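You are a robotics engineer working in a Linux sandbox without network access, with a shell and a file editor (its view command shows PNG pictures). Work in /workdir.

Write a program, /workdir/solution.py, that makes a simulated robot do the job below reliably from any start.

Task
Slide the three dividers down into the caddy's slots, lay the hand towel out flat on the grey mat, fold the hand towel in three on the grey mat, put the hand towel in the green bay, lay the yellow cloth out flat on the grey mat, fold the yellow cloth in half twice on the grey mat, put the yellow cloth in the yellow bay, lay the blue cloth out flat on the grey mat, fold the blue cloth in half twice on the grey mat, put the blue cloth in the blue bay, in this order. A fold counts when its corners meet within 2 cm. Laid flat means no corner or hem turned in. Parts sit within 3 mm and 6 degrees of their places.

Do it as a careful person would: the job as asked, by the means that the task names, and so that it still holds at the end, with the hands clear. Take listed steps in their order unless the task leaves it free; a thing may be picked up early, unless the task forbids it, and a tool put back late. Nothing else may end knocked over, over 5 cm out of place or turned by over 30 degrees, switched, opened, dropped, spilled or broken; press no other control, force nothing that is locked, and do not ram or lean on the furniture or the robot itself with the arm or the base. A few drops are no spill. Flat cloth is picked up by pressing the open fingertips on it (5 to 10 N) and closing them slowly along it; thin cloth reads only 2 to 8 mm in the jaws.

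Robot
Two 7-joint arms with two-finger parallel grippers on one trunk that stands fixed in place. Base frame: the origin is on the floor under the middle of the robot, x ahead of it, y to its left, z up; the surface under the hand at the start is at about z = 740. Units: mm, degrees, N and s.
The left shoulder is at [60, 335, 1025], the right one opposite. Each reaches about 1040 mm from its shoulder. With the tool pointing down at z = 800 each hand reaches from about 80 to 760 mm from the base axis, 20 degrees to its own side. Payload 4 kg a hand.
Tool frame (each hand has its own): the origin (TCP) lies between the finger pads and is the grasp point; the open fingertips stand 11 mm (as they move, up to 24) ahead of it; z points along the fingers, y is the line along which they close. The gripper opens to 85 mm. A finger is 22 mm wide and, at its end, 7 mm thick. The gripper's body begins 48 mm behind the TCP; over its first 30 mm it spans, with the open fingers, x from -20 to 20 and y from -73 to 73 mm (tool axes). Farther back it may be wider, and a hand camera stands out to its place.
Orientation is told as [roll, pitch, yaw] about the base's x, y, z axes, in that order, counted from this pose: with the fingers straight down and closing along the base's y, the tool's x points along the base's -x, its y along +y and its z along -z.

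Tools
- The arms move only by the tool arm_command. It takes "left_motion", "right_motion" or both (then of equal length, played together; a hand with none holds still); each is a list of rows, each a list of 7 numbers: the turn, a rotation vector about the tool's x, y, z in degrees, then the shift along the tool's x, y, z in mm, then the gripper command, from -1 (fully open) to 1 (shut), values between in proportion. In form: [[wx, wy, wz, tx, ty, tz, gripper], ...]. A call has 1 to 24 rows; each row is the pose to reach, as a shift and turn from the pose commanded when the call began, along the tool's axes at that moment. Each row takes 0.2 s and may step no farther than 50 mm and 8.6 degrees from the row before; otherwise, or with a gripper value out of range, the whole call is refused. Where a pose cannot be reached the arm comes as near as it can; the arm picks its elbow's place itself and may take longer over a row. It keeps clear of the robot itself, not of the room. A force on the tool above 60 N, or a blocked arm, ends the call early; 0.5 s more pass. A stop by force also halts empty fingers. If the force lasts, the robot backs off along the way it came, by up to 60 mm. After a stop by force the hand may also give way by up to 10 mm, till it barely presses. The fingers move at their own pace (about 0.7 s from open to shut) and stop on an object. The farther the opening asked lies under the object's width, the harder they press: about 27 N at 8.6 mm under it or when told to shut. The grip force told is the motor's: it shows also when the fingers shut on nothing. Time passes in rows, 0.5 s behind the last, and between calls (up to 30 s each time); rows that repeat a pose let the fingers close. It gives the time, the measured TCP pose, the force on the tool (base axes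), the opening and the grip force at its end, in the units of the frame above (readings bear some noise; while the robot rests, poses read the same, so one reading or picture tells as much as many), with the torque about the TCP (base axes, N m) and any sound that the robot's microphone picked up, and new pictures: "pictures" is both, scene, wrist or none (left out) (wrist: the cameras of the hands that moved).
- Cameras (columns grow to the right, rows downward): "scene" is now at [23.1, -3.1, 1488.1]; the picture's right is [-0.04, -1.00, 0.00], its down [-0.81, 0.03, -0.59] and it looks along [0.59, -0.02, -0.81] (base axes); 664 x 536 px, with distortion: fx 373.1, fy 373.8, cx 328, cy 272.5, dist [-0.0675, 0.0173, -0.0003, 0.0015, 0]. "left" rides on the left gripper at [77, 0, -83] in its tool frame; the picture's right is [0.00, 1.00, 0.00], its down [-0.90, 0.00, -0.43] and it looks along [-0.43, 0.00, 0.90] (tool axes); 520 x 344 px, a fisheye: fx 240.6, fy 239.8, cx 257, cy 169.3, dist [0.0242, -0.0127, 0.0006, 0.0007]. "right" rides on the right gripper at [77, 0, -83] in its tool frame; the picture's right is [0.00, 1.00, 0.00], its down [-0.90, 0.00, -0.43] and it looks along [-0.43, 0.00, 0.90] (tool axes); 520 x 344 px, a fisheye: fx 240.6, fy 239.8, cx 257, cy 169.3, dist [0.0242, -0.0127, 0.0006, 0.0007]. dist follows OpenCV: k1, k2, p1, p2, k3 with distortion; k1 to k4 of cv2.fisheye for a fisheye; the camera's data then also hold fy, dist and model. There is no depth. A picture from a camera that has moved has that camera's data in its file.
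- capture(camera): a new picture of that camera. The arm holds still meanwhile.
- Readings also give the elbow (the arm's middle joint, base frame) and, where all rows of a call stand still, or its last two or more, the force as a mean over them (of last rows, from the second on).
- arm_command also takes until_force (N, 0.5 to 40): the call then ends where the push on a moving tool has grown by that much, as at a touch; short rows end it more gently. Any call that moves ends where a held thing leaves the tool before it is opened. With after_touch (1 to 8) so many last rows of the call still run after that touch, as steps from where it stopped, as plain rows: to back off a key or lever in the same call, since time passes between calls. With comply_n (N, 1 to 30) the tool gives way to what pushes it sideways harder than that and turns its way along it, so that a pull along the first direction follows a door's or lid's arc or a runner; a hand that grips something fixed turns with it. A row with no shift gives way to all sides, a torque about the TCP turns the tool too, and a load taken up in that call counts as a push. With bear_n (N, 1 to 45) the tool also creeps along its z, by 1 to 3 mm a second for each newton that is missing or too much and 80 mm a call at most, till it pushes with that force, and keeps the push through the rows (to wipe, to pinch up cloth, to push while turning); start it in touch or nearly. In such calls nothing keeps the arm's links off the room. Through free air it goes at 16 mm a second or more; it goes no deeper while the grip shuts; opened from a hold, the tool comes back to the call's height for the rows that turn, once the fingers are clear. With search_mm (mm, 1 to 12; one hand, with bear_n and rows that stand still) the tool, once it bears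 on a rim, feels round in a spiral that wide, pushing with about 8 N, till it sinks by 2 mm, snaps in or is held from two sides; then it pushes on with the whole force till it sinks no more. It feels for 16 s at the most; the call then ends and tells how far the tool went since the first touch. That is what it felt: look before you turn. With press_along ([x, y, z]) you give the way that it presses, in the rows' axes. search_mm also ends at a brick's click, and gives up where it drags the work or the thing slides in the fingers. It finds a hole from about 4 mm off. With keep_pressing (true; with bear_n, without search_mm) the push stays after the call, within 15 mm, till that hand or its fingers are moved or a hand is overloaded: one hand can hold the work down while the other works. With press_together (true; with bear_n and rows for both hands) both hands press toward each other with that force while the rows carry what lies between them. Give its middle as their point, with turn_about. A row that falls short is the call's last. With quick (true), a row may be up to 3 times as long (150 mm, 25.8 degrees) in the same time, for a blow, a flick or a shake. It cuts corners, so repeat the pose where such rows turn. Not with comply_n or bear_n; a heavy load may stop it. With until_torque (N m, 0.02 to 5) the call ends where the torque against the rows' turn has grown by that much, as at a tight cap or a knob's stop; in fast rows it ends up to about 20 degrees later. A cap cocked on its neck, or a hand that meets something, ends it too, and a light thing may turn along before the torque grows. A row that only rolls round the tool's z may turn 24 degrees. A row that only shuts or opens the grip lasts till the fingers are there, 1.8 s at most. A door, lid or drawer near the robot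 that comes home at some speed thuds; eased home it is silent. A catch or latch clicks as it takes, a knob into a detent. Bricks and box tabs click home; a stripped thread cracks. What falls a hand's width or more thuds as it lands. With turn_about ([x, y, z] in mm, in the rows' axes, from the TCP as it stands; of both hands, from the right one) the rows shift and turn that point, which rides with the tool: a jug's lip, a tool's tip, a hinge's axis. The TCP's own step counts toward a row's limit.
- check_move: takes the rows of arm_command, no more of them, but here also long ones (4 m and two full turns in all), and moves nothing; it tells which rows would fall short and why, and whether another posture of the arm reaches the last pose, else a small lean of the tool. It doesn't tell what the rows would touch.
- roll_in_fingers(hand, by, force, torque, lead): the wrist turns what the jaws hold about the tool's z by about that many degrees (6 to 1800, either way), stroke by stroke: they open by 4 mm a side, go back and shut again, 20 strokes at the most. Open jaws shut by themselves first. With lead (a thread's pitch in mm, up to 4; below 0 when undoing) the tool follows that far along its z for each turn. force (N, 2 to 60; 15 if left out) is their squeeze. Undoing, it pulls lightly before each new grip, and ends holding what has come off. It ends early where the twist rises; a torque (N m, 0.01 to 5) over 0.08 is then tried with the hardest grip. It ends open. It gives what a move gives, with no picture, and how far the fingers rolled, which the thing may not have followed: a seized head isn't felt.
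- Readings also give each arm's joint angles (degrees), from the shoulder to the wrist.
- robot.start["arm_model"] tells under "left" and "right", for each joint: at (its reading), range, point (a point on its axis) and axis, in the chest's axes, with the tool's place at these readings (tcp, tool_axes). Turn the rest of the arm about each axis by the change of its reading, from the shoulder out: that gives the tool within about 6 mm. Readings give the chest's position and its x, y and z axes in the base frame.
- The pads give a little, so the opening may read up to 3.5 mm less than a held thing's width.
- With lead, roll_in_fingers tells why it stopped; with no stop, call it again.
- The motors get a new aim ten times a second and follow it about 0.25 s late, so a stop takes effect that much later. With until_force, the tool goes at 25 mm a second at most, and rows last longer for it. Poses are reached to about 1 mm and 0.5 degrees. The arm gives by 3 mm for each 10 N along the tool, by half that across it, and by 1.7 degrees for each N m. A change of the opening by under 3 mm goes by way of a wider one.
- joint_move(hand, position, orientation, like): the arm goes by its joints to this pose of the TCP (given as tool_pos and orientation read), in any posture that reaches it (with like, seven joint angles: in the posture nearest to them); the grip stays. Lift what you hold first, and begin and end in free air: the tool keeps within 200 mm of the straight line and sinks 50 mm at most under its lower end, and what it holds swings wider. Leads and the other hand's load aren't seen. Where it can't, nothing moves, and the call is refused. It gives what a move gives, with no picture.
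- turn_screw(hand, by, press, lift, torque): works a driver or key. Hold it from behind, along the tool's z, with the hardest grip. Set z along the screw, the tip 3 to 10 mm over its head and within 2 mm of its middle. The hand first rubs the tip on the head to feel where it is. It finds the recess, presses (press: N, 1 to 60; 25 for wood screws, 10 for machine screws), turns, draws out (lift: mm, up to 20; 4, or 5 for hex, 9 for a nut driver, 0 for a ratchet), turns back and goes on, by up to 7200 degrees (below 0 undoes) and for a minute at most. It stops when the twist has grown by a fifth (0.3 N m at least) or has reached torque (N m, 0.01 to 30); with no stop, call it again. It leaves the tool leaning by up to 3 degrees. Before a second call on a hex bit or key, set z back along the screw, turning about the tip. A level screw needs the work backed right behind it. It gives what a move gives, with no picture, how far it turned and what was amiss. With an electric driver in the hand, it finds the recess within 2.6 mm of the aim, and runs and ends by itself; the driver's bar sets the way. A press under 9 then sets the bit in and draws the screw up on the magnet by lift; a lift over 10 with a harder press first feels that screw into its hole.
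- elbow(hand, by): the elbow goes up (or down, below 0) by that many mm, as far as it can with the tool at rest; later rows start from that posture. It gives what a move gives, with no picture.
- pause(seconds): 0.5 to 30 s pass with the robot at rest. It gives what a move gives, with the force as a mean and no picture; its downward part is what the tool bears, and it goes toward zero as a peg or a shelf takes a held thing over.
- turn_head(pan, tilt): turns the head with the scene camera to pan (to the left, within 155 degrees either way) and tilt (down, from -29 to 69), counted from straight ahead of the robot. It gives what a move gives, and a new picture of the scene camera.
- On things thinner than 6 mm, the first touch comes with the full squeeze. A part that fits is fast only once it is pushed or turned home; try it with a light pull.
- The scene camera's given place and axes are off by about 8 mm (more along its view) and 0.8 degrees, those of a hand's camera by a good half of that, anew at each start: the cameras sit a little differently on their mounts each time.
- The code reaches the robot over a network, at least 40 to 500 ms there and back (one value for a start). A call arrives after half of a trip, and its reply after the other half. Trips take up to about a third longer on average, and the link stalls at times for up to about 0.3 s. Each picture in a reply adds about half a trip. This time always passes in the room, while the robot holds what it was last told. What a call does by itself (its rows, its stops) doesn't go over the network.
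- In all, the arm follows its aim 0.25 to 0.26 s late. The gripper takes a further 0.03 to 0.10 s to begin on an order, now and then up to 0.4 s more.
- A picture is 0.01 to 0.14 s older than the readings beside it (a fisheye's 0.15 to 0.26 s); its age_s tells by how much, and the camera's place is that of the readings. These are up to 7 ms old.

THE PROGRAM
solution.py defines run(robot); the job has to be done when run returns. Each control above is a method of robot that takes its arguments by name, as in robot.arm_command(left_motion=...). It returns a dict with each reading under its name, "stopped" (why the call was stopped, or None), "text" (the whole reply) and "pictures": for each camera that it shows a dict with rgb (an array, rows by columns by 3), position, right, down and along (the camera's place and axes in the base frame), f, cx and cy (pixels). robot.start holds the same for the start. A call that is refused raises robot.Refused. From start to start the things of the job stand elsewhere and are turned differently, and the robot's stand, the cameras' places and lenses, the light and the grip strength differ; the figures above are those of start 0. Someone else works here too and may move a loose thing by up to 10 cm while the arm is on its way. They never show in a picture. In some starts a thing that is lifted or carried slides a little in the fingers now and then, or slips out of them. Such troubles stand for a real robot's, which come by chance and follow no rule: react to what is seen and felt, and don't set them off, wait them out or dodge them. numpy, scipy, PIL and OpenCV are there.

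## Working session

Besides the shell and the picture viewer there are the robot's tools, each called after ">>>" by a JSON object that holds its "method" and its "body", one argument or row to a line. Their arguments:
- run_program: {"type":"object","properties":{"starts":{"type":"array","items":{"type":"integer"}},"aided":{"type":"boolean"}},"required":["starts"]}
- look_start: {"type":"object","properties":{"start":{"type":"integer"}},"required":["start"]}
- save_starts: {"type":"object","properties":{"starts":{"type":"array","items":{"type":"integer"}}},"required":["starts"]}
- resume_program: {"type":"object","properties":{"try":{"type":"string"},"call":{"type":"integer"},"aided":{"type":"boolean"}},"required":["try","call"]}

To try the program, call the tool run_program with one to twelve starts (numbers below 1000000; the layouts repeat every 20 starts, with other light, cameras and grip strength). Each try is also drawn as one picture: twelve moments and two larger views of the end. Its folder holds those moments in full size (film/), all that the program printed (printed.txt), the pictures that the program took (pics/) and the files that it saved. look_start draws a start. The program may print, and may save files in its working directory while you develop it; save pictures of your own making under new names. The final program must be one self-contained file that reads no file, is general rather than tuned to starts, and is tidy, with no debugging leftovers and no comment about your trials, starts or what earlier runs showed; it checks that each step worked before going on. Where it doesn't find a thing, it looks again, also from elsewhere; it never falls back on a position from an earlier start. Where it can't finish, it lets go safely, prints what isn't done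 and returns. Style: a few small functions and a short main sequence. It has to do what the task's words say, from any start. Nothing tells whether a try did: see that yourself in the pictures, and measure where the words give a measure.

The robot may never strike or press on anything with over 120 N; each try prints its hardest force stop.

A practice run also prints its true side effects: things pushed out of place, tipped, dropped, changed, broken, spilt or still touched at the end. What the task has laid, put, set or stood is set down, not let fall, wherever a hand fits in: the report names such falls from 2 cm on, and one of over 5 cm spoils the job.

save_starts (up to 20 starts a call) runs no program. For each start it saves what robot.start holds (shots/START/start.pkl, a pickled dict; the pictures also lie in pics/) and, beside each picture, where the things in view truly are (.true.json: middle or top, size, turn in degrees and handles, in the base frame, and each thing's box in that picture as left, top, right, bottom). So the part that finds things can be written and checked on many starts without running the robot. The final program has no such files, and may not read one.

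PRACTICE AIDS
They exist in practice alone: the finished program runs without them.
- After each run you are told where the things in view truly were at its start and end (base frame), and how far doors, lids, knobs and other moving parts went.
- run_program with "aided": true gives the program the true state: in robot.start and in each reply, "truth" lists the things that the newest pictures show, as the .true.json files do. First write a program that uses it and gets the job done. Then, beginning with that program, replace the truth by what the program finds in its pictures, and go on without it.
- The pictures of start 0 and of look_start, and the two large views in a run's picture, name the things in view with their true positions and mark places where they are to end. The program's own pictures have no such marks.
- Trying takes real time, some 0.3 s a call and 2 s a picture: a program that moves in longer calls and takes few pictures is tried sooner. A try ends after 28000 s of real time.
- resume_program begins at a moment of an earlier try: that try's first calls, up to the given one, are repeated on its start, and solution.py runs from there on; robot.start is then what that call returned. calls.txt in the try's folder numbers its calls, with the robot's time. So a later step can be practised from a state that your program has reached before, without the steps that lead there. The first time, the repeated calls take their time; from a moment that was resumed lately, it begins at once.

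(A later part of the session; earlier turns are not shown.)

```bash
cd /workdir; cat src/cloth.py
```

```text
# ---------------------------------------------------------------- handling cloth

HEM = 50.0                          # so much of the cloth stands up between the fingers in a pinch at its edge
ASIDE = 15.0                        # a pinch's distance from a corner
LOOSE = 22.0                        # and from the left end of a small folded cloth, where its layers lie loose
SPINES = {"green": (52, 9), "yellow": (44, 7), "blue": (44, 7)}     # a folded cloth's hem in a pinch, and its thickness
WORK = np.array([405.0, 130.0])     # cloth is laid out as near to here as there is room
# Where the fingers meet, the line that they close along, and their first opening. With a slant, the hand leans
# outward by so much and only the outer finger slides; without one, both do.
Pinch = namedtuple("Pinch", "point outward jaw slant")


def at_edge(point, outward, hem=HEM, slant=4.0):
    """A pinch with one finger on the cloth and one on the mat beside it."""
    return Pinch(point - hem * heading(outward), outward, hem + 8, slant)


def leans_to(aim):
    """The way that an aim leans, as a vector; an aim is a pose of the fingertips."""
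    return np.sign(aim[3]) * heading(aim[5] - 90)


def centre(aims):
    return np.mean([aim[:2] for aim in aims.values()], 0)


def fingertips(pose, sign=1):
    """The pose of the fingertips from the TCP's; with sign -1 the other way round."""
    return shifted(pose, *sign * TIP * tool_axes(pose)[:, 2])


def lacks(room, poses, drifts):
    """By how much these hands' poses are out of reach, too near the things in the room and too near each other."""
    covers = [balls(hand, pose, drifts and drifts[hand]) for hand, pose in poses.items()]
    found = [[strain(hand, pose) for hand, pose in poses.items()], room.intrusions(np.vstack([cover[1:9] for cover in covers]))]
    return np.concatenate(found + ([(overlaps(*covers) + covers[0][:, 3:] / 7 + 3).ravel()] if covers[1:] else [])).clip(0)


def leaned(aims, leans):
    """Poses that have the fingertips at their aims, with so much more roll and pitch."""
    return {hand: fingertips(aims[hand] + [0, 0, 0, *lean, 0], -1) for hand, lean in zip(aims, np.reshape(leans, (-1, 2)))}


def leaning(room, aims, roll_cost=1.5, drifts=None, start=None):
    """The least leans with which the hands can have their fingertips at these aims, and how awkward that is."""
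    costs = np.tile([roll_cost / 4, 1 / 4], len(aims))
    if not lacks(room, leaned(aims, 0 * costs), drifts).any():
        return 0 * costs, 0.0
    fit = least_squares(lambda leans: np.concatenate([2 * lacks(room, leaned(aims, leans), drifts), costs * leans]),
                        start if np.any(start) else 3.0 * (costs < 1), x_scale=1.0, ftol=2e-2, max_nfev=16)
    return fit.x, length(fit.fun)


def course(aims, keys, way):
    """Aims for hands that move as one. A key is their middle's x, y and height, their turn, and their lean toward way."""
    keys = np.array(keys, float)
    steps = np.vstack([keys[:1], *[np.linspace(a, b, 2 + int(max(abs(b[3] - a[3]) / 25, length(b[:2] - a[:2]) / 150)))[1:]
                                   for a, b in zip(keys, keys[1:])]])
    return [{hand: np.array([*placed([x, y, turn], aim[:2] - centre(aims)), aim[2] + height,
                             lean * np.sign(wrap(aim[5] + keys[-1, 3] - way)), 0, aim[5] + turn]) for hand, aim in aims.items()}
            for x, y, height, turn, lean in steps]


def slope(end, way, turn, hang, run, lean):
    """Keys that let hanging cloth come to rest, and then lay it down along way over a run that ends at end."""
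    heights = [hang + 30] * 3 + [*np.linspace(hang + 10, 17, 5)]
    return [(*end - (1 - k) * run * heading(way), height, turn, lean * (0.3 + 0.7 * k))
            for k, height in zip((0, 0, 0, 0, 0.25, 0.5, 0.75, 1), heights)]


def site(room, way, depth, breadth):
    """The middle of a free place for a cloth that is so deep along way."""
    return room.free_spot(box((0, 0), way, depth, breadth).max(0) + (15, 70), WORK)


def free_turn(hand, aim, point, yaw):
    """The turn that takes a hand from an aim to this yaw at point, the way round that its wrist allows."""
    goal = np.array([*point, 0, 0, 0, yaw])
    return wrap(yaw - aim[5]) + SIDE[hand] * (wind(hand, goal) - wind(hand, aim) - winding(hand, aim, goal))


def ease(steps):
    """Turns a hand less wherever its wrist would meet its stop on a course. Tells by how much at the most."""
    most = 0
    for before, aims in zip(steps, steps[1:]):
        for hand, aim in aims.items():
            there = wind(hand, before[hand]) + winding(hand, before[hand], aim)
            excess = there - np.clip(there, 36, 342)
            aim[5] -= SIDE[hand] * excess
            most = max(most, abs(excess))
    return most


def plan(room, pinches, route, orders=None):
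    """The best aims for these pinches, and what speaks against them; route gives the course that follows from aims."""
    options = []
    for order, turns in product(orders or permutations(HANDS, len(pinches)), product((90, -90), repeat=len(pinches))):
        aims, cost = {}, 0
        for hand, turn, (point, outward, jaw, slant) in zip(order, turns, pinches):
            aims[hand] = np.array([*point, room.mat, slant * turn / 90, 0, outward + turn])
            under = placed([*point + leans_to(aims[hand]) * jaw / 2, outward], grid((-1, -1), (1, 1), 0.25) * (jaw / 2 + 13, 14))
            cost += 100 * (lookup(np.float32(room.blocked), TABLE, under).mean() + room.in_caddy(under, 5).any())
            cost += 0.01 * abs(wind(hand, aims[hand]) - wind(hand, room.rig.pose(hand)))
            cost += max(-SIDE[hand] * point[1] - 130, 0) / 4 * (len(pinches) == 1)
        if all(strain(hand, aim) < 250 and 28 < wind(hand, aim) < 350 for hand, aim in aims.items()):
            steps = [aims, *route(aims)]
            options.append((cost + (ease(steps) / 8) ** 1.5, steps))
    best = np.inf, None
    for cost, steps in sorted(options, key=lambda option: option[0]):
        for step, roll_cost, weight in ((steps[0], 20, 1), (steps[-1], 1.5, 0.3), (steps[-5], 1.5, 0.3)):
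            cost += weight * leaning(room, step, roll_cost)[1] if cost < best[0] else 0
        best = min(best, (cost, steps[0]), key=lambda found: found[0])
    return best


def scooping(pose, side, jaw, gap, steepest):
    """Where a hand goes from pose as its fingers shut from jaw to gap: the inner one stays, the outer one keeps to the mat."""
    def tips(pose, gap):
        return pose[:3] + np.array([(0, side * gap / 2, TIP - 4), (0, -side * (gap / 2 + 7), TIP - 4)]) @ tool_axes(pose).T

    tilted = pose + [0, 0, 0, side * np.clip(abs(pose[3]) * (jaw / max(gap, 1) - 1), 0, max(steepest - abs(pose[3]), 0)), 0, 0]
    inner, outer = tips(pose, jaw) - tips(tilted, gap)
    return shifted(tilted, *inner[:2], outer[2])


def press(room, aims, jaw, force):
    """Presses the fingertips, so far apart, on the cloth."""
    rig, receded = room.rig, 0.0022 * max(jaw ** 2 - 2500, 0)
    poses = leaned(aims, leaning(room, aims, 20)[0])
    poses = {hand: shifted(pose, *leans_to(aims[hand]) * jaw / 2, -receded) for hand, pose in poses.items()}
    room.reach({hand: shifted(pose, dz=65) for hand, pose in poses.items()}, jaw)
    if rig.move({hand: shifted(pose, dz=26) for hand, pose in poses.items()}, 120):
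        raise Trouble("a hand was stopped on its way to the cloth")
    rig.move({hand: shifted(pose, dz=1) for hand, pose in poses.items()}, 25, until_force=5)
    rig.grip(aims, jaw, rows=3, bear_n=force)
    if any(rig.pose(hand)[2] > pose[2] + RIM - 6 for hand, pose in poses.items()):
        raise Trouble("something hard lies under the fingers")


def pinch(room, aims, jaw, force=10, steepest=0):
    """Presses the open fingertips on the cloth, shuts them slowly and lifts a little."""
    def follow(hand, gap):
        return scooping(rig.pose(hand), np.sign(aims[hand][3]), rig.opening[hand], gap, steepest)

    rig = room.rig
    press(room, aims, jaw, force)
    for _ in range(3):
        rig.opening.update({hand: min(rig.width(hand), jaw) for hand in aims})
        if not rig.grip(aims, 0, max(int(max(rig.opening[hand] for hand in aims) / 4.5), 1), follow, bear_n=force):
            break
    rig.move({hand: shifted(rig.pose(hand), dz=13) for hand in aims}, 60, rest=1)
    check_hold(rig, aims)


def check_hold(rig, hands):
    if not all(rig.holds(hand) for hand in hands):
        raise Trouble("the cloth is not in the fingers")


def carry(room, steps, speed, **options):
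    """Takes the fingertips, with the cloth in them, through a course."""
    rig = room.rig
    rig.settle(*steps[0])
    goals = {hand: [rig.pose(hand)] for hand in steps[0]}
    leans = np.ravel([(0, rig.pose(hand)[4]) for hand in goals])
    ease([{hand: rig.pose(hand) for hand in goals}, *steps])
    for aims in steps:
        drifts = {hand: rig.drifts(hand, *in_steps([rig.unwound(hand, [*goals[hand], pose])], 240))[-1]
                  for hand, pose in leaned(aims, leans).items()}
        leans = leaning(room, aims, drifts=drifts, start=leans)[0]
        for hand, pose in leaned(aims, leans).items():
            goals[hand].append(pose)
    goals = {hand: poses[1:] for hand, poses in goals.items()}
    if rig.clash(goals) > 8:
        raise Clash("the arms would meet")
    stopped = rig.move(goals, speed, **options)
    check_hold(rig, goals)
    if stopped and "until_force" not in options:
        raise Trouble("a hand was stopped with the cloth")
    return stopped


def lay(room, steps, speed, gape=30, draw=((15, 30), (25, 90)), **options):
    """Carries the cloth through a course and lets go; each hand draws off the way it leans, and the hem falls that way."""
    rig = room.rig
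    if carry(room, steps, speed, rest=1, **options):
        raise Trouble("a hand was stopped with the cloth")
    rig.grip(steps[-1], gape, rows=1)
    room.let_go = centre(steps[-1])
    rig.move({hand: [shifted(rig.pose(hand), *ahead * leans_to(aim), up) for ahead, up in draw]
              for hand, aim in steps[-1].items()}, 150)


def shift(room, pinches, route, speed, force=10, **release):
    """Pinches the cloth, carries it along a route and lets go."""
    cost, aims = plan(room, pinches, route)
    if cost > 30:
        raise Trouble("the cloth lies awkwardly")
    pinch(room, aims, pinches[0].jaw, force)
    lay(room, route(aims), speed, **release)


# ---------------------------------------------------------------- spreading

def detour(room, start, end):
    """A point that leads from start to end round the caddy, as far as that is worth the way."""
    def cost(via):
        line = np.vstack([np.linspace(start, via, 30), np.linspace(via, end, 30)])
        over = (np.abs(local(room.caddy, line)) < CADDY_HALF + 45).all(1).mean()
        return (length(via - start) + length(end - via)) * (1 + 3 * over)

    corners = box(room.caddy[:2], room.caddy[2], *2 * CADDY_HALF + 120)
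    return min([(start + end) / 2, *corners[corners[:, 0] > 300]], key=cost)


def drawing_out(room, colour, aims):
    """The course on which one hand lets the cloth hang and draws it out along the mat, which brings a corner out."""
    (hand, aim), = aims.items()
    hang = length(SIZES[colour]) - HEM
    run = min(hang + 45, 370)
    end = room.free_spot((100, run / 2 + 10), WORK) + (0, run / 2)
    turn, via = free_turn(hand, aim, end, 180 * (aim[3] <= 0)), detour(room, aim[:2], end - (0, run))
    return course(aims, [(*aim[:2], hang / 2, 0, 0), (*aim[:2], hang + 45, 0, 0), (*via, hang + 45, turn / 2, 0),
                         *slope(end, 90, turn, hang, run, 30)], 90)


def spread_by_one(room, colour, aims):
    steps, depth = drawing_out(room, colour, aims), length(SIZES[colour])
    lay(room, steps, 220)
    return box(centre(steps[-1]) + (0, HEM - depth / 2), 90, depth, 180)


def line_of(aims):
    """The way from the right hand to the left one, and their distance."""
    apart = (aims["left"] - aims["right"])[:2]
    return 90 + wrap(bearing(apart) - 90), length(apart)


def abreast(aims, span):
    """Two hands' aims, but so far apart and with the fingers closing across the line through them."""
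    line = line_of(aims)[0]
    return {hand: np.array([*centre(aims) + SIDE[hand] * span / 2 * heading(line), *aim[2:5], aim[5] + wrap(line - aim[5], 180)])
            for hand, aim in aims.items()}


def laying_out(room, colour, aims, first, ahead=False):
    """The course from a first key on which two hands lay the cloth out; and where it then lies.

    Thin cloth is laid with its pinched hems pointing back, for only then do they fall outward.
    """
    (long, short), (line, span) = SIZES[colour], line_of(aims)
    depth = short if span > 255 else long if abs(span + 2 * ASIDE - short) < 16 else length(SIZES[colour]) - 20
    reverse = long == short and sum(map(leans_to, aims.values())) @ heading(line - 90) > 0.5
    goal, way, run = (90, 0, 225) if span > 255 or ahead else (180, -90, 275) if reverse else (0, -90, 345)
    breadth = max(span + 2 * ASIDE, short)
    middle = site(room, way, depth, breadth)
    keys = slope(middle + (depth / 2 - HEM) * heading(way), way, goal - line, depth - HEM, run, 45)
    return course(aims, [first, *keys], way), box(middle, way, depth, breadth)


def spread_by_two(room, colour, aims):
    """Lets the cloth hang from two pinches, draws it taut between them and lays it out along the mat."""
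    (line, span), hang = line_of(aims), length(SIZES[colour]) - HEM
    middle, spot, turn = centre(aims), room.free_spot((120, 150), WORK + (0, 90)), np.clip(line, 45, 135) - line
    keys = [(*middle + (spot - middle) * far, high * hang, turned * turn, 0)
            for far, high, turned in ((0.05, 0.25, 0.55), (0.15, 0.55, 1), (0.5, 1, 1), (1, 1, 1))]
    carry(room, course(abreast(aims, max(span - 12, 125)), keys, 0), 220)
    carry(room, course(abreast(aims, hang), keys[-1:], 0), 25, until_force=2)
    span = line_of({hand: fingertips(room.rig.pose(hand)) for hand in HANDS})[1] - 7
    try:
        steps, rim = laying_out(room, colour, abreast(aims, span), keys[-1])
        lay(room, steps, 190)
    except Clash:
        steps, rim = laying_out(room, colour, abreast(aims, span), keys[-1], ahead=True)
        lay(room, steps, 190)
    return rim


def edge_holds(room, colour, outline):
    """For a nearly flat cloth: the ends of each edge, worth more if it is whole and was not held last."""
    figure = outline.figure(90)
    for a, b in zip(figure, np.roll(figure, -1, 0)):
        blunt = max(outline.lack(a), outline.lack(b))
        held = length((a + b) / 2 - room.let_go) < 90
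        worth = 30 * np.exp(-np.clip(blunt, 3, 12) / 6 - np.abs(length(b - a) - SIZES[colour]).min() / 12 - 1.3 * held)
        yield worth, [at_edge(point, bearing(b - a) - 90) for point in (a + 19 * unit(b - a), b - 19 * unit(b - a))]


def corner_holds(colour, outline):
    """Pairs of corners, and corners with a stretch of edge, each with how likely lifting them is to spread the cloth."""
    corners, (long, short), aside = outline.corners()[:6], SIZES[colour], int(ASIDE) + 1
    for a, b in combinations(corners, 2):
        span, line = length(a.tip - b.tip), bearing(a.tip - b.tip)
        ends = [min(c.at - aside, c.at + aside, key=lambda at: abs(heading(outline.edge(at)[1] - line)[0])) for c in (a, b)]
        straight = outline.bow(a.at, a.at + int(wrap(b.at - a.at, len(outline.rim)))) < 16
        edge = 8 if straight and abs(span - short) < 14 else 5 if straight and abs(span - long) < 14 else 0.3 if span > long + 14 else 1
        if span > 130:
            yield (a.score + 0.08) * (b.score + 0.08) * edge, [at_edge(*outline.edge(at)) for at in ends]
    for corner, k in product(corners[:3], (1, -1)):
        runs = [run for run in range(150, 240, 15) if outline.bow(corner.at, corner.at + k * run) < 11]
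        if runs:
            yield 0.6 * corner.score ** 1.5 * runs[-1] / 200, [at_edge(*outline.edge(corner.at + k * r)) for r in (aside, runs[-1] - 14)]


def holds(room, colour, outline):
    """Ways to take hold of a cloth that is to be spread, as their worth and their pinches."""
    share, misfit, corners = outline.area / SIZES[colour].prod(), outline.misfit(), outline.corners()[:3]
    for corner, k in product(corners, (16, -16)):
        yield 0.05 * (corner.score + 0.08), [at_edge(*outline.edge(corner.at + k))]
    if share > 0.86 and misfit < 30:
        yield from edge_holds(room, colour, outline)
    elif share < 0.56 and misfit < 15:          # folded: only its top layer is taken
        for corner in corners:
            outward = outline.edge(corner.at)[1]
            yield corner.score + 0.2, [Pinch(corner.tip - 68 * heading(outward), outward, 44, 4)]
    else:
        yield from corner_holds(colour, outline)


def spread(room, colour, outline):
    """Lifts the cloth by the most promising one or two places and lays it out again. Tells where it lies."""
    def route(aims):
        if len(aims) == 1:
            return drawing_out(room, colour, aims)
        return laying_out(room, colour, abreast(aims, line_of(aims)[1]), (*centre(aims), 200, 0, 0))[0]

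    options = [(worth * room.chance.lognormal(0, 0.4 + 0.5 * room.setbacks), pinches) for worth, pinches in holds(room, colour, outline)]
    best, choice = 0, None
    for worth, pinches in sorted(options, key=lambda option: -option[0]):
        if worth > best:
            cost, aims = plan(room, pinches, route)
            if cost < 25 and worth * np.exp(-cost / 12) > best:
                best, choice = worth * np.exp(-cost / 12), (aims, pinches[0].jaw)
    if choice is None:
        return fetch(room, colour, outline)
    pinch(room, *choice)
    return (spread_by_two if len(choice[0]) == 2 else spread_by_one)(room, colour, choice[0])


def fetch(room, colour, outline):
    """Draws out a cloth that has no edge free, by a place that is well clear of the caddy's walls."""
    spots, depths = outline.grid[outline.mask][::37], outline.depth[outline.mask][::37]
    clearances = length(spots[:, None] - room.walls()).min(1)
    reaches = np.min([length(spots - SHOULDER[hand][:2]) for hand in HANDS], 0)
    worths = depths.clip(0, 25) + 3 * clearances.clip(0, 55) - (reaches - 700).clip(0)
    spot = spots[room.chance.normal(worths, 1 + 3 * room.setbacks).argmax()]
    plans = [plan(room, [Pinch(spot, way, 48, 0)], lambda aims: drawing_out(room, colour, aims)) for way in range(0, 180, 45)]
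    aims = min(plans, key=lambda found: found[0])[1]
    if aims is None or length(spot - room.walls()).min() < 40:
        raise Trouble(f"the {colour} cloth is out of reach")
    pinch(room, aims, 48, 7)
    return spread_by_one(room, colour, aims)


def smooth_corner(room, colour, outline):
    """Holds the cloth down with one finger, and strokes its bluntest corner outward with the other."""
    rig, corner = room.rig, max(outline.figure(90), key=outline.lack)
    way, inside, jaw = unit(corner - outline.middle), 1.5 * outline.lack(corner) + 12, 12
    cost, aims = plan(room, [Pinch(corner - inside * way, bearing(way), jaw, -2.7)], lambda aims: [aims] * 5)
    if cost > 30:
        raise Trouble("the cloth lies awkwardly")
    press(room, aims, jaw, 6)
    rig.grip(aims, min(jaw + inside + 10, 75), 11, lambda hand, gap: shifted(rig.pose(hand), *way * (gap - jaw) / 2), bear_n=6)
    return outline.rim


def put_down(room, colour):
    """Ends a move that went wrong: cloth that is still aloft is laid down by one hand."""
    rig = room.rig
    aloft = [hand for hand in HANDS if rig.holds(hand) and rig.pose(hand)[2] > room.mat + 80][:1]
    shut = [hand for hand in HANDS if rig.opening[hand] < 20 and hand not in aloft]
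    if shut:
        rig.grip(shut, 45, rows=1)
    for hand in aloft:
        room.reach({hand: rig.pose(hand)})
        spread_by_one(room, colour, {hand: np.array([*fingertips(rig.pose(hand))[:2], room.mat, 0, 0, rig.pose(hand)[5]])})


# ---------------------------------------------------------------- folding and stowing

def near_ends(left, right):
    """The places for two pinches on a line across a cloth."""
    way = unit(left - right)
    return left - (LOOSE if length(left - right) < 150 else ASIDE) * way, right + ASIDE * way


def crease(outline, way, share, jaw=48):
    """Pinches on a line across way, this share of the way from the rear edge; the cloth's depth and breadth."""
    rear_left, rear_right, front_right, front_left = outline.figure(way)
    left, right = rear_left + share * (front_left - rear_left), rear_right + share * (front_right - rear_right)
    pinches = [Pinch(point, bearing(left - right) - 90, jaw, 0) for point in near_ends(left, right)]
    return pinches, length(front_left + front_right - rear_left - rear_right) / 2, length(left - right)


def fold_in_half(room, colour, outline, way=-83, jaw=48, force=10):
    """Lifts the cloth by its middle line and lays both halves down together, with the fold toward way."""
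    pinches, depth, breadth = crease(outline, way, 0.5, jaw)
    hang, middle = (depth - jaw) / 2, site(room, way, depth / 2, breadth)
    keys = slope(middle + (depth / 4 - jaw / 2) * heading(way), way, wrap(way - pinches[0].outward), hang, hang + 35, 30)
    shift(room, pinches, lambda aims: course(aims, [(*centre(aims), k * hang, 0, 0) for k in (0.6, 1.2)] + keys, way), 115, force=force)
    return box(middle, way, depth / 2, breadth)


def fold_in_three(room, colour, outline, draw=((30, 0), (40, 80))):
    """Lifts the towel by the line at a third, lays its long part out and turns the rest back onto that."""
    pinches, depth, breadth = crease(outline, 90, 0.322)
    middle, turn, hang = site(room, 90, depth / 3, breadth) + (0, 30), wrap(90 - pinches[0].outward), depth * 0.678 - 22
    x, tail = middle - (0, depth / 6)
    path = [*[(-40, hang + 25, 0)] * 3, (-40, hang + 8, 0), (70, 138, 0), (185, 60, 0), (150, 88, 5), (118, 100, 10),
            (73, 76, 24), (38, 48, 35), (15, 26, 40)]
    keys = [(x, tail + ahead, height, turn, lean) for ahead, height, lean in path]
    shift(room, pinches, lambda aims: course(aims, [(*centre(aims), k * hang, 0, 0) for k in (0.5, 0.8)] + keys, -90), 120, draw=draw)
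    return box(middle, 90, depth / 3, breadth)


def fold_again(room, colour, outline):
    return fold_in_half(room, colour, outline, 7, 66, 16)


def turn_to_bay(room, colour):
    """The way that the fold round all a cloth's layers faces on the mat, and the way that it is to face in the bay."""
    return (90, 180 + wrap(room.caddy[2], 180)) if colour == "green" else (7, wrap(room.caddy[2], 90) - 3 * (colour == "yellow"))


def stow(room, colour, outline):
    """Takes the folded cloth by both ends of the fold that runs round all its layers, and lays it down in its bay."""
    def route(aims):
        back, turn = centre(aims) - 25 * heading(outward), wrap(way - outward)
        keys = [(*bay + ahead * heading(way), height, turn, 28) for ahead, height in path]
        return course(aims, [(*back, 0.7 * hang, 0, 10), (*back, depth + 35, 0, 10), *keys], way)

    view_bay(room, colour)
    bay, (spine, way), (hem, thickness) = placed(room.caddy, BAYS[colour][0]), turn_to_bay(room, colour), SPINES[colour]
    rear_left, rear_right, front_right, front_left = outline.figure(spine)
    along, depth = unit(front_left - front_right), length(front_left + front_right - rear_left - rear_right) / 2
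    outward, hang, first = bearing(along) - 90, depth - hem + 4, 11 - depth / 2
    path = [(first, depth + 35)] * 3 + [(first + k * (depth - hem), FLOOR + 18 + (hang - 14) * (1 - k ** 1.4)) for k in (0, 0.3, 0.55, 0.8, 1)]
    pinches = [at_edge(end, outward, hem, np.degrees(thickness / (hem + 8))) for end in near_ends(front_left, front_right)]
    cost, aims = plan(room, pinches, route, [HANDS[::-1] if spine > 45 else HANDS])
    if cost > 30:
        raise Trouble("the cloth lies awkwardly")
    pinch(room, aims, hem + 8, steepest=21)
    if min(map(room.rig.width, HANDS)) < 0.53 * thickness:
        raise Trouble("not all layers are in the fingers")
    steps = route(aims)
    carry(room, steps[:-5], 130)
    lay(room, steps[-5:], 25, 34, until_force=10)
```

```bash
cd /workdir; cat src/main.py src/sight.py exp/e9.py src/dev.py
```

```text
# ---------------------------------------------------------------- the job

NAMES = {"green": "the hand towel", "yellow": "the yellow cloth", "blue": "the blue cloth"}
# A shape that a cloth goes through: its sides along y and x, by how much they may fall short and be over,
# how far its outline may stray from straight sides, and the step that leads on from it.
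Stage = namedtuple("Stage", "sides short over misfit step")


def stages(colour):
    if colour == "green":
        return [Stage(SIZES[colour], 11, 12, 6.5, fold_in_three), Stage((108, 256), 14, 14, 12, stow)]
    return [Stage(SIZES[colour], 11, 12, 6.5, fold_in_half), Stage((122, 245), 12, 8, 8, fold_again),
            Stage((121, 120), 12, 11, 10, stow)]


def has_shape(outline, stage, slack=0.0, way=90):
    """Whether a cloth has a stage's sides and straight edges, and no layer of a folded one lags far behind."""
    excess = outline.sides(way) - np.tile(stage.sides, 2)
    return (-stage.short - slack / 3 < excess.min() and excess.max() < stage.over + slack / 3
            and outline.misfit() < stage.misfit + slack and (min(stage.sides) > 200 or outline.seams() < 0.027 + slack / 1000))


def is_stowed(room, colour, slack):
    """Whether a cloth lies within its bay, and is still folded."""
    outline, (spine, way) = trace_in_bay(room, colour), turn_to_bay(room, colour)
    return outline and has_shape(outline, stages(colour)[-1], slack, 90 + way - spine)


def next_step(colour, outline, due, tried, slack):
    """The step that a cloth's shape calls for, and the stage that is due after it. No step is tried for ever."""
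    shapes = stages(colour)
    for k in (due, due - 1):
        if 0 <= k < len(shapes) and has_shape(outline, shapes[k], slack * (k == 0)) and tried.count(shapes[k].step) < 3:
            return shapes[k].step, k + 1
    blunt = max(map(outline.lack, outline.figure(90)))
    if has_shape(outline, shapes[0], 10) and blunt > max(outline.misfit() - 1, 6) and tried.count(smooth_corner) < 3:
        return smooth_corner, 0
    return spread, 0


def put_away(room, colour):
    """Lays a cloth out, folds it and stows it; whenever it doesn't have the shape that is due, it is laid out anew."""
    due, rim, tried = 0, None, []
    room.blocked[:] = False
    for attempt in range(120):
        try:
            put_down(room, colour)
            if colour not in room.empty:
                room.empty[colour] = view_bay(room, colour), room.caddy
            elif tried[-1:] in ([], [stow]) and is_stowed(room, colour, 1 if tried else 6):
                return
            outline = find_cloth(room, colour, rim)
            step, due = next_step(colour, outline, due, tried, np.clip(attempt / 8 - 1.5, 0, 1.5))
            tried = [step] if step is spread else tried + [step]
            rim, room.setbacks = step(room, colour, outline), 0
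        except Trouble as trouble:
            rim, room.setbacks = None, min(room.setbacks + 1, 4)
            print("Trying again:", trouble)
    raise Trouble("there were too many attempts")


def let_go(room):
    """Sets down whatever is still held, and takes the hands clear."""
    holders = [hand for hand in HANDS if room.rig.holds(hand)]
    with suppress(Trouble):
        if holders[1:]:
            room.rig.grip(holders[1:], 45)
            room.park(*holders[1:])
        if holders:
            lay_bar(room, holders[0], room.free_spot((125, 70), HANDY))
        room.park(*HANDS)


def run(robot):
    room = Room(Rig(robot))
    jobs = [(f"fitting divider {number}", fit_divider, slot) for number, slot in enumerate(SLOTS, 1)]
    jobs += [(f"folding and stowing {name}", put_away, colour) for colour, name in NAMES.items()]
    jobs += [(f"the last check of {NAMES[colour]}", put_away, colour) for colour in ("green", "yellow")]
    try:
        room.survey()
        while jobs:
            name, job, thing = jobs[0]
            job(room, thing)
            print("Done:", name)
            jobs.pop(0)
    except (Trouble, robot.Refused) as trouble:
        print(f"Stopped, as {trouble}. Not done:", "; ".join(job[0] for job in jobs))
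    finally:
        let_go(room)


# ---------------------------------------------------------------- seeing cloth

SIZES = {"green": np.array([346.0, 246.0]), "yellow": np.array([245.0, 245.0]), "blue": np.array([245.0, 245.0])}
HUES = {"green": (-0.475, -0.38), "yellow": (0.215, -0.87), "blue": (-0.415, 0.43)}     # against the mat's
Corner = namedtuple("Corner", "tip at score")


class Outline:
    """A cloth's outline on the mat, counter-clockwise in steps of 1 mm, with the shading inside it."""

    def __init__(self, mask, points, top):
        self.mask, self.grid = mask, points
        self.shade = ndimage.gaussian_filter(np.log(top[..., 1] + 4.0), 1.0)
        cell = points[1, 0, 0] - points[0, 0, 0]
        self.depth = cell * ndimage.distance_transform_edt(mask)
        rim = max(cv2.findContours(np.uint8(mask), cv2.RETR_EXTERNAL, cv2.CHAIN_APPROX_NONE)[0], key=len)[:, 0, ::-1]
        rim = ndimage.gaussian_filter1d(points[0, 0] + cell * rim, 1.2, axis=0, mode="wrap")
        rim = np.vstack([rim, rim[:1]])
        rim = rim if cv2.contourArea(np.float32(rim), True) > 0 else rim[::-1]
        run = np.concatenate([[0], length(np.diff(rim, axis=0)).cumsum()])
        self.rim = np.column_stack([np.interp(np.arange(run[-1]), run, column) for column in rim.T])
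        self.area = mask.sum() * cell ** 2
        self.middle = points[mask].mean(0)

    def stretch(self, first, last):
        return self.rim.take(range(first, last + 1) if first < last else range(first, last - 1, -1), 0, mode="wrap")

    def nearest(self, point):
        return self.rim[length(self.rim - point).argmin()]

    def edge(self, at):
        """A point of the outline and the way that is outward there."""
        piece = self.stretch(at - 10, at + 10)
        return piece[10], bearing(piece[-1] - piece[0]) - 90

    def bow(self, first, last):
        """How far a stretch of the outline strays from a straight line."""
        piece = self.stretch(first, last)
        return np.abs(local([*piece[0], bearing(piece[-1] - piece[0])], piece)[:, 1]).max()

    def corners(self):
        """The outline's tips, those first that look most like the cloth's own corners."""
        ahead, behind = np.roll(self.rim, -18, 0) - self.rim, self.rim - np.roll(self.rim, 18, 0)
        turns = wrap(bearing(ahead.T) - bearing(behind.T))
        tips = np.flatnonzero((turns == ndimage.maximum_filter1d(turns, 31, mode="wrap")) & (turns > min(35, turns.max() - 1)))
        return sorted((Corner(self.rim[at], at, self.cornerness(at)) for at in tips), key=lambda corner: -corner.score)

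    def cornerness(self, at):
        """A cloth's own corner is sharp, square, straight-edged and evenly lit; a fold's is seldom all of that."""
        arms = [self.stretch(at + 5 * k, at + 34 * k) for k in (-1, 1)]
        ways = [unit(arm[15:].mean(0) - arm[:15].mean(0)) for arm in arms]
        normals = np.array([(-way[1], way[0]) for way in ways])
        bent = max(np.std(arm @ normal) for arm, normal in zip(arms, normals))
        tip = np.linalg.lstsq(normals, [arm.mean(0) @ normal for arm, normal in zip(arms, normals)], rcond=None)[0]
        blunt = length(self.stretch(at - 10, at + 10) - tip).min()
        angle = np.degrees(np.arccos(np.clip(ways[0] @ ways[1], -1, 1)))
        near = self.shade[(self.depth > 4) & (length(self.grid - self.rim[at]) < 55)]
        uneven = np.ptp(np.percentile(near, (2, 98))) if near.size else 1.0
        shape = np.exp(-((angle - 90) / 16) ** 2 - (bent / 0.9) ** 2 - (max(blunt - 2, 0) / 2.5) ** 2)
        return shape * (0.4 + 0.6 * np.exp(-(uneven / 0.17) ** 2))

    def figure(self, way):
        """The corners of the four-sided figure that fits best: rear left, rear right, front right, front left along way."""
        middle, _, turn = cv2.minAreaRect(np.float32(self.rim))
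        lines = []
        for outward in way + wrap(turn - way, 90) + np.array([90, 180, 270, 0]):
            out, along = local([*middle, outward], self.rim).T
            side = (out / out.max() > np.abs(along) / along.max()) & (np.abs(along) < 0.88 * along.max())
            slope, offset = np.polyfit(along[side], out[side], 1) if side.sum() > 9 else (0, out.max())
            normal = placed([0, 0, outward], (1, -slope))
            lines.append([*normal, -offset - normal @ middle])
        crossings = np.cross(lines, np.roll(lines, -1, 0))
        return crossings[:, :2] / crossings[:, 2:]

    def sides(self, way=90):
        """The lengths of the figure's sides, along way and across it in turn."""
        figure = self.figure(way)
        return length(figure - np.roll(figure, 1, 0))

    def lack(self, corner):
        return length(self.nearest(corner) - corner)

    def seams(self):
        """How plainly the edge of a layer shows well inside the outline."""
        valleys = ndimage.gaussian_filter(self.shade, 3.0) - ndimage.gaussian_filter(self.shade, 0.8)
        return np.sort(valleys[self.depth > 15])[-30:].min(initial=1.0)

    def misfit(self):
        """How far the outline and the figure's border lie apart at the most."""
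        figure = self.figure(90)
        border = np.linspace(figure, np.roll(figure, 1, 0), 120).reshape(-1, 1, 2)
        gaps = length(border - self.rim)
        return max(gaps.min(0).max(), gaps.min(1).max())


def likeness(room, view, colour):
    """For each pixel: 0 if it has the mat's hue, 1 if it has this cloth's, under a half for all else."""
    hue, table = hues(view.rgb), at_height(TABLE, room.mat)
    mat = np.median(view.sample(hue, table)[room.free & (view.sample(view.clear, table) > 0.9)], axis=0)
    along, across = np.moveaxis(local([*mat, bearing(HUES[colour])], hue) / length(HUES[colour]), -1, 0)
    return np.float32(along - 1.5 * np.maximum(np.abs(across) - 0.15, 0)) * view.clear


def trace(room, view, colour, points, rise=3.0):
    """The outline of the cloth of this colour, outside its own bay, on a grid of points so high over the mat; or None."""
    level = at_height(points, room.mat + rise)
    like = view.sample(likeness(room, view, colour), level)
    outside = ~room.in_bay(colour, points, 14) & room.on_mat(points, 60)
    core = largest(ndimage.binary_opening((like > 0.7) & outside, iterations=2))
    mask = ndimage.binary_fill_holes(largest((like > 0.48) & ndimage.binary_dilation(core, iterations=5) & outside))
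    if mask.mean() * np.ptp(points, axis=(0, 1)).prod() > 2500:
        return Outline(mask, points, view.sample(view.rgb, level))


def spot_cloth(room, colour):
    """A cloth's outline as the head's camera sees it, with the hands out of the way."""
    room.reach(PARK, OPEN)
    for view in room.rig.head_views():
        room.track_caddy(view)
        outline = trace(room, view, colour, TABLE)
        if outline:
            room.map_mat(view, ndimage.binary_dilation(outline.mask, np.ones((3, 3)), iterations=6))
            return outline
    raise Trouble(f"the {colour} cloth is not to be seen")


def hover(room, rim, margin, lowest=320):
    """Takes the nearer hand's camera to where it sees all within a margin of these points from above. Gives the hand."""
    rig = room.rig
    hand = min(HANDS, key=lambda h: length(rim.mean(0) - SHOULDER[h][:2]))
    poses = []
    for yaw, pitch in product(range(0, 360, 15), (0, 10, 20)):
        low, high = np.percentile(local([0, 0, yaw], rim), (0, 100), axis=0)
        middle, half = placed([0, 0, yaw], (low + high) / 2), (high - low) / 2 + margin
        poses.append(rig.overlook(hand, at_height(middle, room.mat), max(2.25 * half[0], 1.3 * half[1], lowest), yaw, pitch, 9))
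    room.reach({hand: min(poses, key=lambda p: 10 * strain(hand, p) + p[2] + 2 * abs(p[4] - 10)
                          + 0.5 * abs(wind(hand, p) - 200) + 0.3 * abs(wind(hand, p) - wind(hand, rig.pose(hand))))}, OPEN)
    return hand


def view_cloth(room, colour, rim=None, lowest=320):
    """A cloth's outline as a hand's camera sees it; rim is where it should be, if that is known."""
    for margin in (30, 50, 70, 90):
        rim = spot_cloth(room, colour).rim if rim is None else rim
        view, points = room.rig.look(hover(room, rim, margin, lowest)), grid(rim.min(0) - 130, rim.max(0) + 130, 1.0)
        outline = trace(room, view, colour, points)
        rim = outline and outline.rim
        if outline and not outline.mask[[0, -1]].any() and not outline.mask[:, [0, -1]].any():
            if view.sample(cv2.erode(view.clear, np.ones((7, 7)), borderValue=0), at_height(rim, room.mat + 3)[None]).min() > 0.5:
                layers, layer = min(SIZES[colour].prod() / outline.area, 4), 1.5 if colour != "green" and outline.misfit() < 15 else 3
                return trace(room, view, colour, points, layers * layer) or outline
    raise Trouble(f"the {colour} cloth is not to be seen whole")


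def view_bay(room, colour):
    """A view into a bay, always from the same place over it, which also corrects the caddy's pose."""
    middle, half = BAYS[colour]
    for _ in range(2):
        if not room.sure:
            room.reach(PARK, OPEN)
            room.find_caddy()
        eye, way = at_height(placed(room.caddy, middle), room.mat), wrap(room.caddy[2], 180)
        poses = [room.rig.overlook("right", eye, max(260, 1.6 * half[1]), yaw, pitch, 9) for yaw in (way, way + 180) for pitch in (0, 10)]
        room.reach({"right": easiest("right", poses)}, OPEN)
        view = room.sight_caddy("right")
        if room.sure:
            break
    return view


def trace_in_bay(room, colour):
    """The outline of the cloth in its own bay, or None. It is paler than the floor was, and its shadow is darker."""
    view, (empty, caddy), (middle, half) = view_bay(room, colour), room.empty[colour], BAYS[colour]
    points = grid(*placed(room.caddy, middle) + np.outer((-1, 1), [max(half) + 40] * 2), 1.0)
    now, before = (cv2.GaussianBlur(np.float32(seen.sample(seen.rgb, at_height(spots, room.mat + FLOOR + 8))), (0, 0), 1.0)
                   for seen, spots in ((view, points), (empty, placed(caddy, local(room.caddy, points)))))
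    changes = (hues(before) - hues(now)) @ HUES[colour] / length(HUES[colour]) ** 2, np.log((now.max(-1) + 4) / (before.max(-1) + 4))
    inside = room.in_bay(colour, points)
    paler, lighter = (change - np.median(change[room.in_bay(colour, points, 30) & ~inside]) for change in changes)
    cloth = ndimage.binary_opening(inside & (paler > 0.14) & (paler + lighter.clip(None, 0) / 2 > 0.14), iterations=3)
    floor = ~inside | (paler + lighter < -0.12) & (paler < 0.25) | ndimage.binary_opening(paler < 0.02, iterations=2)
    picture = np.uint8(np.clip(128 + 200 * np.dstack([paler, lighter, paler + lighter]), 0, 255))
    mask = ndimage.binary_closing(cv2.watershed(picture, np.int32(np.where(cloth, 2, floor))) == 2, iterations=3)
    if largest(mask).sum() > 2500:
        return Outline(ndimage.binary_fill_holes(largest(mask)), points, now)


def find_cloth(room, colour, rim):
    """A cloth's outline, on the mat or else in its own bay."""
    try:
        return view_cloth(room, colour, rim)
    except Trouble:
        outline = trace_in_bay(room, colour)
        if not outline:
            raise
        return outline
CAP = [2900]
class TimeUp(Exception): pass
_view_cloth = view_cloth
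def view_cloth(room, colour, rim=None, lowest=320):
    if _clock[0] > CAP[0] + 150 or _clock[0] > CAP[0] and not TAG[0].startswith(("F", "S")): raise TimeUp
    o = _view_cloth(room, colour, rim, lowest)
    print("SEEN", colour, "after", TAG[0], o.sides(), "misfit", round(o.misfit(), 1), "share", round(o.area / SIZES[colour].prod(), 3), "at", o.middle.round(),
          "seams %.3f" % o.seams(), "lacks", [round(o.lack(c)) for c in o.figure(90)])
    TAG[0] = "-"
    return o
_is_stowed = is_stowed
def is_stowed(room, colour, slack):
    ok = _is_stowed(room, colour, slack); print("STOWED" if ok else "NOT-STOWED", colour); TAG[0] = "-"
    return ok
def tagged(name, tag):
    f = globals()[name]
    def g(room, colour, outline, *a, **k):
        if TAG[0] == "-" or tag == "fetch":
            TAG[0] = tag(colour, outline) if callable(tag) else tag
            if tag == "R s": draw(outline, "R")
        return f(room, colour, outline, *a, **k)
    globals()[name] = g
tagged("fold_in_half", "F1"); tagged("fold_again", "F2"); tagged("fold_in_three", "F3"); tagged("fetch", "fetch"); tagged("stow", "SR"); tagged("smooth_corner", "R s")
tagged("spread", lambda c, o: "sp A" if o.area / SIZES[c].prod() > 0.86 and o.misfit() < 30 else "spread")
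_survey = Room.survey
def survey(self):
    _survey(self); save_state(self, "survey")
Room.survey = survey
_fit_divider = fit_divider
def fit_divider(room, slot):
    _fit_divider(room, slot)
    if len(room.filled) == 3: print("DIVIDERS DONE")
def dev(robot):
    try: whole(robot)
    except TimeUp: print("time up")


# ---- development only
import pickle, time, sys, os, builtins, traceback
np.set_printoptions(suppress=True, precision=1, linewidth=220)
_log = open("log.txt", "w"); _t0 = time.time(); _n = [0]; _clock = [0.0]
_fails = [0]; MAX_FAILS = [1000]
def print(*a, **k):
    if a and a[0] == "Trying again:":
        _fails[0] += 1
        if _fails[0] > MAX_FAILS[0]:
            builtins.print("GIVING UP", *a, file=_log, flush=True); raise SystemError("dev: too many troubles")
    builtins.print("[%d %.0fs r%.0f]" % (_n[0], _clock[0], time.time() - _t0), *a, file=_log, flush=True)
class Spy:
    def __init__(self, robot):
        self._r = robot; self.start = robot.start; self.Refused = robot.Refused; self.truth = robot.start.get("truth"); self.calls = open("spy.txt", "w")
    def __getattr__(self, name):
        f = getattr(self._r, name)
        def call(**k):
            _n[0] += 1
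            r = f(**k)
            _clock[0] = r.get("clock", _clock[0])
            if r.get("truth"): self.truth = r["truth"]
            if name == "capture":
                return r
            if name != "check_move":
                builtins.print(_n[0], name, {a: (len(b) if "motion" in a else b) for a, b in k.items()}, r.get("clock"), *[(r[h + "_tool_pos"], r[h + "_orientation"], r[h + "_contact_force"], r[h + "_width"], r[h + "_grasp_force"], r[h + "_joint angles"]) for h in HANDS if h + "_motion" in k or k.get("hand") == h], r["stopped"], file=self.calls, flush=True)
                odd = [l for l in r["text"].split("\n") if not l.startswith(("left", "right", "clock", "chest", "head", "stopped in row", "stops so far", "hardest press"))]
                if odd: print("TEXT", odd)
                if r["stopped"] and "as much as was asked" not in r["stopped"]: print("STOP", r["stopped"])
            return r
        return call
os.makedirs("v", exist_ok=True)
_pic = Rig.picture
def _picture(self, camera):
    p = _pic(self, camera)
    pickle.dump((camera, p, self.mounts[camera], {k: v for k, v in self.last.items() if k not in ("pictures", "text", "arm_model")}, dict(self.opening)), open("v/%04d.pkl" % _n[0], "wb"))
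    return p
Rig.picture = _picture
def save_state(room, tag):
    d = {k: v for k, v in room.__dict__.items() if k != "rig"}
    pickle.dump((d, room.rig.mounts, room.rig.seats, dict(room.rig.opening)), open("state_%s.pkl" % tag, "wb"))
    print("STATE", tag)
def load_state(robot, path):
    d, mounts, seats, opening = pickle.load(open(path, "rb"))
    rig = Rig.__new__(Rig); rig.robot = robot; rig.last = robot.start; rig.mounts, rig.seats, rig.opening = mounts, seats, opening
    rig.arms = {hand: Arm(robot.start['arm_model'][hand], robot.start['chest position']) for hand in HANDS}
    room = Room(rig); room.__dict__.update(d)
    if "left_tool_pos" not in rig.last:
        rig.last = robot.pause(seconds=0.5)
    return room
START = int(os.getcwd().split("start")[-1].split("_")[0]) if "start" in os.getcwd() else 0
os.makedirs("o", exist_ok=True)
def draw(outline, tag, marks=()):
    v, pts = outline.view, grid(outline.middle - 220, outline.middle + 219, 1.0)
    im = np.ascontiguousarray(v.sample(v.rgb, at_height(pts, 744))[::-1, ::-1, ::-1])
    px = lambda p: tuple(int(x) for x in (pts[-1, -1] - p)[::-1])
    for c in outline.corners():
        if c.score > 0.05:
            cv2.putText(im, "%d" % (100 * c.score), px(c.tip + 24 * unit(c.tip - outline.middle) + (-6, 12)), 0, 0.7, (0, 0, 0), 2)
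    for m in marks:
        cv2.circle(im, px(np.asarray(m)[:2]), 10, (255, 0, 255), 1)
    cv2.putText(im, "%d:%d" % (START, _n[0]), (5, 25), 0, 0.9, (255, 255, 255), 2)
    cv2.putText(im, tag, (5, 430), 0, 0.85, (0, 0, 255), 2)
    cv2.imwrite("o/%04d.png" % _n[0], im)
LAST = [None]; TAG = [""]
_trace = trace
def trace(room, view, *a):
    o = _trace(room, view, *a)
    if o: o.view = view; LAST[0] = o
    return o
_view_bay = view_bay; BAY_VIEW = [None]
def view_bay(room, colour):
    BAY_VIEW[0] = _view_bay(room, colour); print("BAYVIEW", colour, room.caddy); return BAY_VIEW[0]
_trace_in_bay = trace_in_bay
def trace_in_bay(room, colour):
    o = _trace_in_bay(room, colour)
    if o:
        o.view = BAY_VIEW[0]; LAST[0] = o
        print("INBAY", colour, o.sides(), "misfit %.1f seams %.3f" % (o.misfit(), o.seams()), "at", local(room.caddy, o.middle) - BAYS[colour][0], room.in_bay(colour, o.rim, 4).all())
    else: print("INBAY", colour, None)
    return o
_pinch = pinch
def pinch(room, aims, jaw, *more, **k):
    if LAST[0]: draw(LAST[0], TAG[0], aims.values())
    try:
        _pinch(room, aims, jaw, *more, **k)
    finally:
        print("PINCH", TAG[0], {h: (a[[0, 1, 3, 5]].round().tolist(), room.rig.width(h)) for h, a in aims.items()})
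_clash = Rig.clash
def _c(self, goals):
    d = _clash(self, goals)
    if d > -5: print("CLASH", round(d), {h: (np.round(self.pose(h)).tolist(), np.round(g[-1]).tolist()) for h, g in goals.items()})
    return d
Rig.clash = _c
_route = Rig.route
def _r(self, goals):
    paths, d = _route(self, goals)
    if d > 3: print("ROUTE", round(d), [np.round(self.pose(h)).tolist() for h in HANDS], {h: np.round(g).tolist() for h, g in goals.items()})
    return paths, d
Rig.route = _r
def logged(name):
    f = globals()[name]
    def g(*a, **k):
        r = f(*a, **k); print(name, r); return r
    globals()[name] = g
for _name in ("plate_in_plane", "look_at_bar", "seated"): logged(_name)
whole = globals().get("run")
def run(robot):
    try:
        dev(Spy(robot))
    except Exception:
        print("dev stop" if "dev: too" in traceback.format_exc() else traceback.format_exc()[-700:]); builtins.print(traceback.format_exc()[-80:])
```

```bash
cd /workdir; grep -h "INBAY yellow\|INBAY blue" runs/020_start*/log.txt | cut -c1-170 | grep -v None | head -60; cat /tmp/f3.py; cat tools/inbay.py; cat tools/lib.py
```

```text
[868 2521s r4791] INBAY yellow [119.8 128.5 122.1 114.8] misfit 18.3 seams 0.023 at [-6.3  6.8] True
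[878 2547s r4834] INBAY yellow [119.2 128.1 122.4 115. ] misfit 18.3 seams 0.021 at [-6.3  6.9] True
[1014 2947s r5542] INBAY yellow [116.9 123.3 124.7 120.8] misfit 13.5 seams 0.012 at [-7.1  9.7] True
[684 1759s r3477] INBAY yellow [ 83.7 100.9 111.  112.5] misfit 33.8 seams 0.010 at [-8.5 11.4] True
[694 1780s r3507] INBAY yellow [ 93.1 100.7 106.5 116.2] misfit 30.5 seams 0.008 at [-7.5 10.8] True
[605 1632s r3364] INBAY yellow [118.1 109.  119.7 117. ] misfit 15.3 seams 0.018 at [-20.1  -0.2] True
[615 1655s r3398] INBAY yellow [117.7 109.7 119.2 116.4] misfit 16.7 seams 0.021 at [-20.   -0.2] True
[320 924s r2105] INBAY yellow [125.  122.1 128.2  63.9] misfit 34.1 seams 0.010 at [-22.4   2.6] True
[330 948s r2152] INBAY yellow [124.4 117.4 123.   72. ] misfit 33.0 seams 0.010 at [-22.2   3. ] True
[672 1885s r3639] INBAY yellow [117.1 118.9 128.2  48.1] misfit 44.3 seams 0.009 at [-19.7   3.3] True
[682 1909s r3672] INBAY yellow [117.6 127.4 127.4  56.1] misfit 38.2 seams 0.009 at [-18.5   2.7] True
[862 2431s r4717] INBAY yellow [122.3 123.  129.9 118.4] misfit 13.9 seams 0.010 at [-6.3  6.2] True
[872 2457s r4753] INBAY yellow [118.8 110.7 132.7  59.4] misfit 31.8 seams 0.010 at [-21.    2.9] True
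[319 888s r2013] INBAY yellow [129.9 109.5 115.1 111.8] misfit 7.0 seams 0.012 at [-4.5  5. ] True
[398 1161s r2456] INBAY yellow [117.7 126.7 120.4 126.6] misfit 19.3 seams 0.012 at [-0.5  5.4] True
[408 1187s r2510] INBAY yellow [117.6 125.9 120.6 128.6] misfit 19.2 seams 0.011 at [-0.1  5.8] True
[624 1819s r3429] INBAY yellow [104.  113.8 123.7 118.7] misfit 4.6 seams 0.016 at [-1.4 -3.8] True
[634 1844s r3461] INBAY yellow [103.9 113.6 123.8 118.7] misfit 4.6 seams 0.016 at [-1.3 -3.8] True
[315 955s r2034] INBAY yellow [115.7 123.5 129.9 113.3] misfit 6.6 seams 0.037 at [-10.2  -2. ] True
[326 984s r2086] INBAY yellow [115.7 125.8 129.5 111.6] misfit 5.0 seams 0.032 at [-9.8 -2.7] True
[633 1812s r3162] INBAY yellow [ 86.4 107.8 116.  102.6] misfit 40.4 seams 0.009 at [-13.8   4.8] True
[643 1837s r3194] INBAY yellow [ 89.7 107.5 110.7 104.6] misfit 41.1 seams 0.009 at [-13.7   6.5] True
[740 2139s r3604] INBAY yellow [ 79.8 125.3 129.  120.2] misfit 41.3 seams 0.009 at [-14.8   4.4] True
[750 2165s r3637] INBAY yellow [104.   99.3 108.4 118. ] misfit 33.1 seams 0.009 at [-14.8   5.4] True
[948 2748s r4675] INBAY yellow [118.   55.7 123.7  49.3] misfit 9.1 seams 0.007 at [-42.9  11.3] True
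[958 2775s r4716] INBAY yellow [124.4   3.8 157.6  92.7] misfit 41.0 seams 0.007 at [-35.9  14.7] True
[559 1654s r3118] INBAY yellow [117.4 117.1 121.9 106.8] misfit 4.9 seams 0.011 at [-16.3   2.3] True
[569 1681s r3153] INBAY yellow [118.8 119.  121.4 105.6] misfit 5.3 seams 0.010 at [-16.1   2.6] True
[258 713s r1619] INBAY yellow [129.7 118.  121.  110. ] misfit 6.1 seams 0.011 at [-6.5  2.1] True
[595 1555s r3025] INBAY blue [115.  129.6 132.1 104.3] misfit 8.1 seams 0.013 at [-11.2   5. ] True
[605 1576s r3056] INBAY blue [114.8 128.  133.7 106. ] misfit 9.7 seams 0.013 at [-12.6   4.1] True
[545 1438s r3046] INBAY yellow [119.8 124.3 122.9 120.7] misfit 8.9 seams 0.012 at [-7.5  7.7] True
[1146 2965s r5586] INBAY blue [125.4 126.5  87.5 114.7] misfit 20.2 seams 0.017 at [-19.3   0.5] True
import sys
exec(open('/workdir/tools/inbay.py').read())
tiles=[]
for run in sys.argv[1:]:
  for name,colour,first,last in cases(run):
    room=room_of(name); (e,pe),(v,pv)=views(name,first,last); room.empty={colour:(e,pe)}; room.caddy=pv
    view_bay=lambda room,colour: v
    o=trace_in_bay(room,colour)
    if not o: print(name,last[0],None); continue
    print(name,last[0],colour,o.sides(),round(o.misfit(),1),round(o.seams(),3))
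    points=o.grid; im=v.sample(v.rgb,at_height(points,room.mat+12))
    for q in o.rim[::3]: im[tuple(np.int32((q-points[0,0]).round()))]=(255,0,0)
    c=im.shape[0]//2; h=180 if colour=='green' else 110
    t=np.ascontiguousarray(im[c-110:c+110,c-h:c+h][::-1,::-1]); cv2.putText(t,name[-3:]+':%d'%last[0],(3,15),0,0.5,(255,0,0),1)
    tiles.append(np.pad(t,((0,0),(0,360-t.shape[1]),(0,0))))
tiles+=[tiles[0]*0]*(-len(tiles)%4)
cv2.imwrite('/workdir/view/m.png',np.vstack([np.hstack(tiles[i:i+4]) for i in range(0,len(tiles),4)])[...,::-1])
import re,sys
exec(open('/workdir/tools/lib.py').read())
def cases(run):
    for d in sorted(glob.glob('/workdir/runs/%s_start*'%run)):
        name=d.split('/')[-1]; first={}; last=None
        for l in open(d+'/log.txt'):
            m=re.match(r'\[(\d+) .*BAYVIEW (\w+) \[(.*)\]',l)
            if m:
                last=(int(m[1]),np.array(m[3].split(),float)); first.setdefault(m[2],last)
            m=re.match(r'\[(\d+) .*INBAY (\w+)',l)
            if m: yield name,m[2],first[m[2]],last
def views(name,first,last):
    out=[]
    for n,pose in (first,last):
        out.append((load(name,n),pose))
    return out
import glob, pickle, os
for f in ['base','vision','rig','caddy','dividers','sight','cloth']:
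    if os.path.exists(f'/workdir/src/{f}.py'): exec(open(f'/workdir/src/{f}.py').read())
np.set_printoptions(suppress=True,precision=1,linewidth=200)
def rundir(r): return '/workdir/runs/'+r if '_' in r else glob.glob('/workdir/runs/'+r+'*')[0]
def raw(run,n): return pickle.load(open(rundir(run)+'/v/%04d.pkl'%n,'rb'))
def load(run,n):
    cam,p,m,*_=raw(run,n); return View(p,m)
def numbers(run): return sorted(int(f[-8:-4]) for f in glob.glob(rundir(run)+'/v/*.pkl'))
def room_of(run):
    d, mounts, seats, opening = pickle.load(open(rundir(run)+'/state_survey.pkl','rb'))
    room = Room(None); room.__dict__.update(d); return room
```

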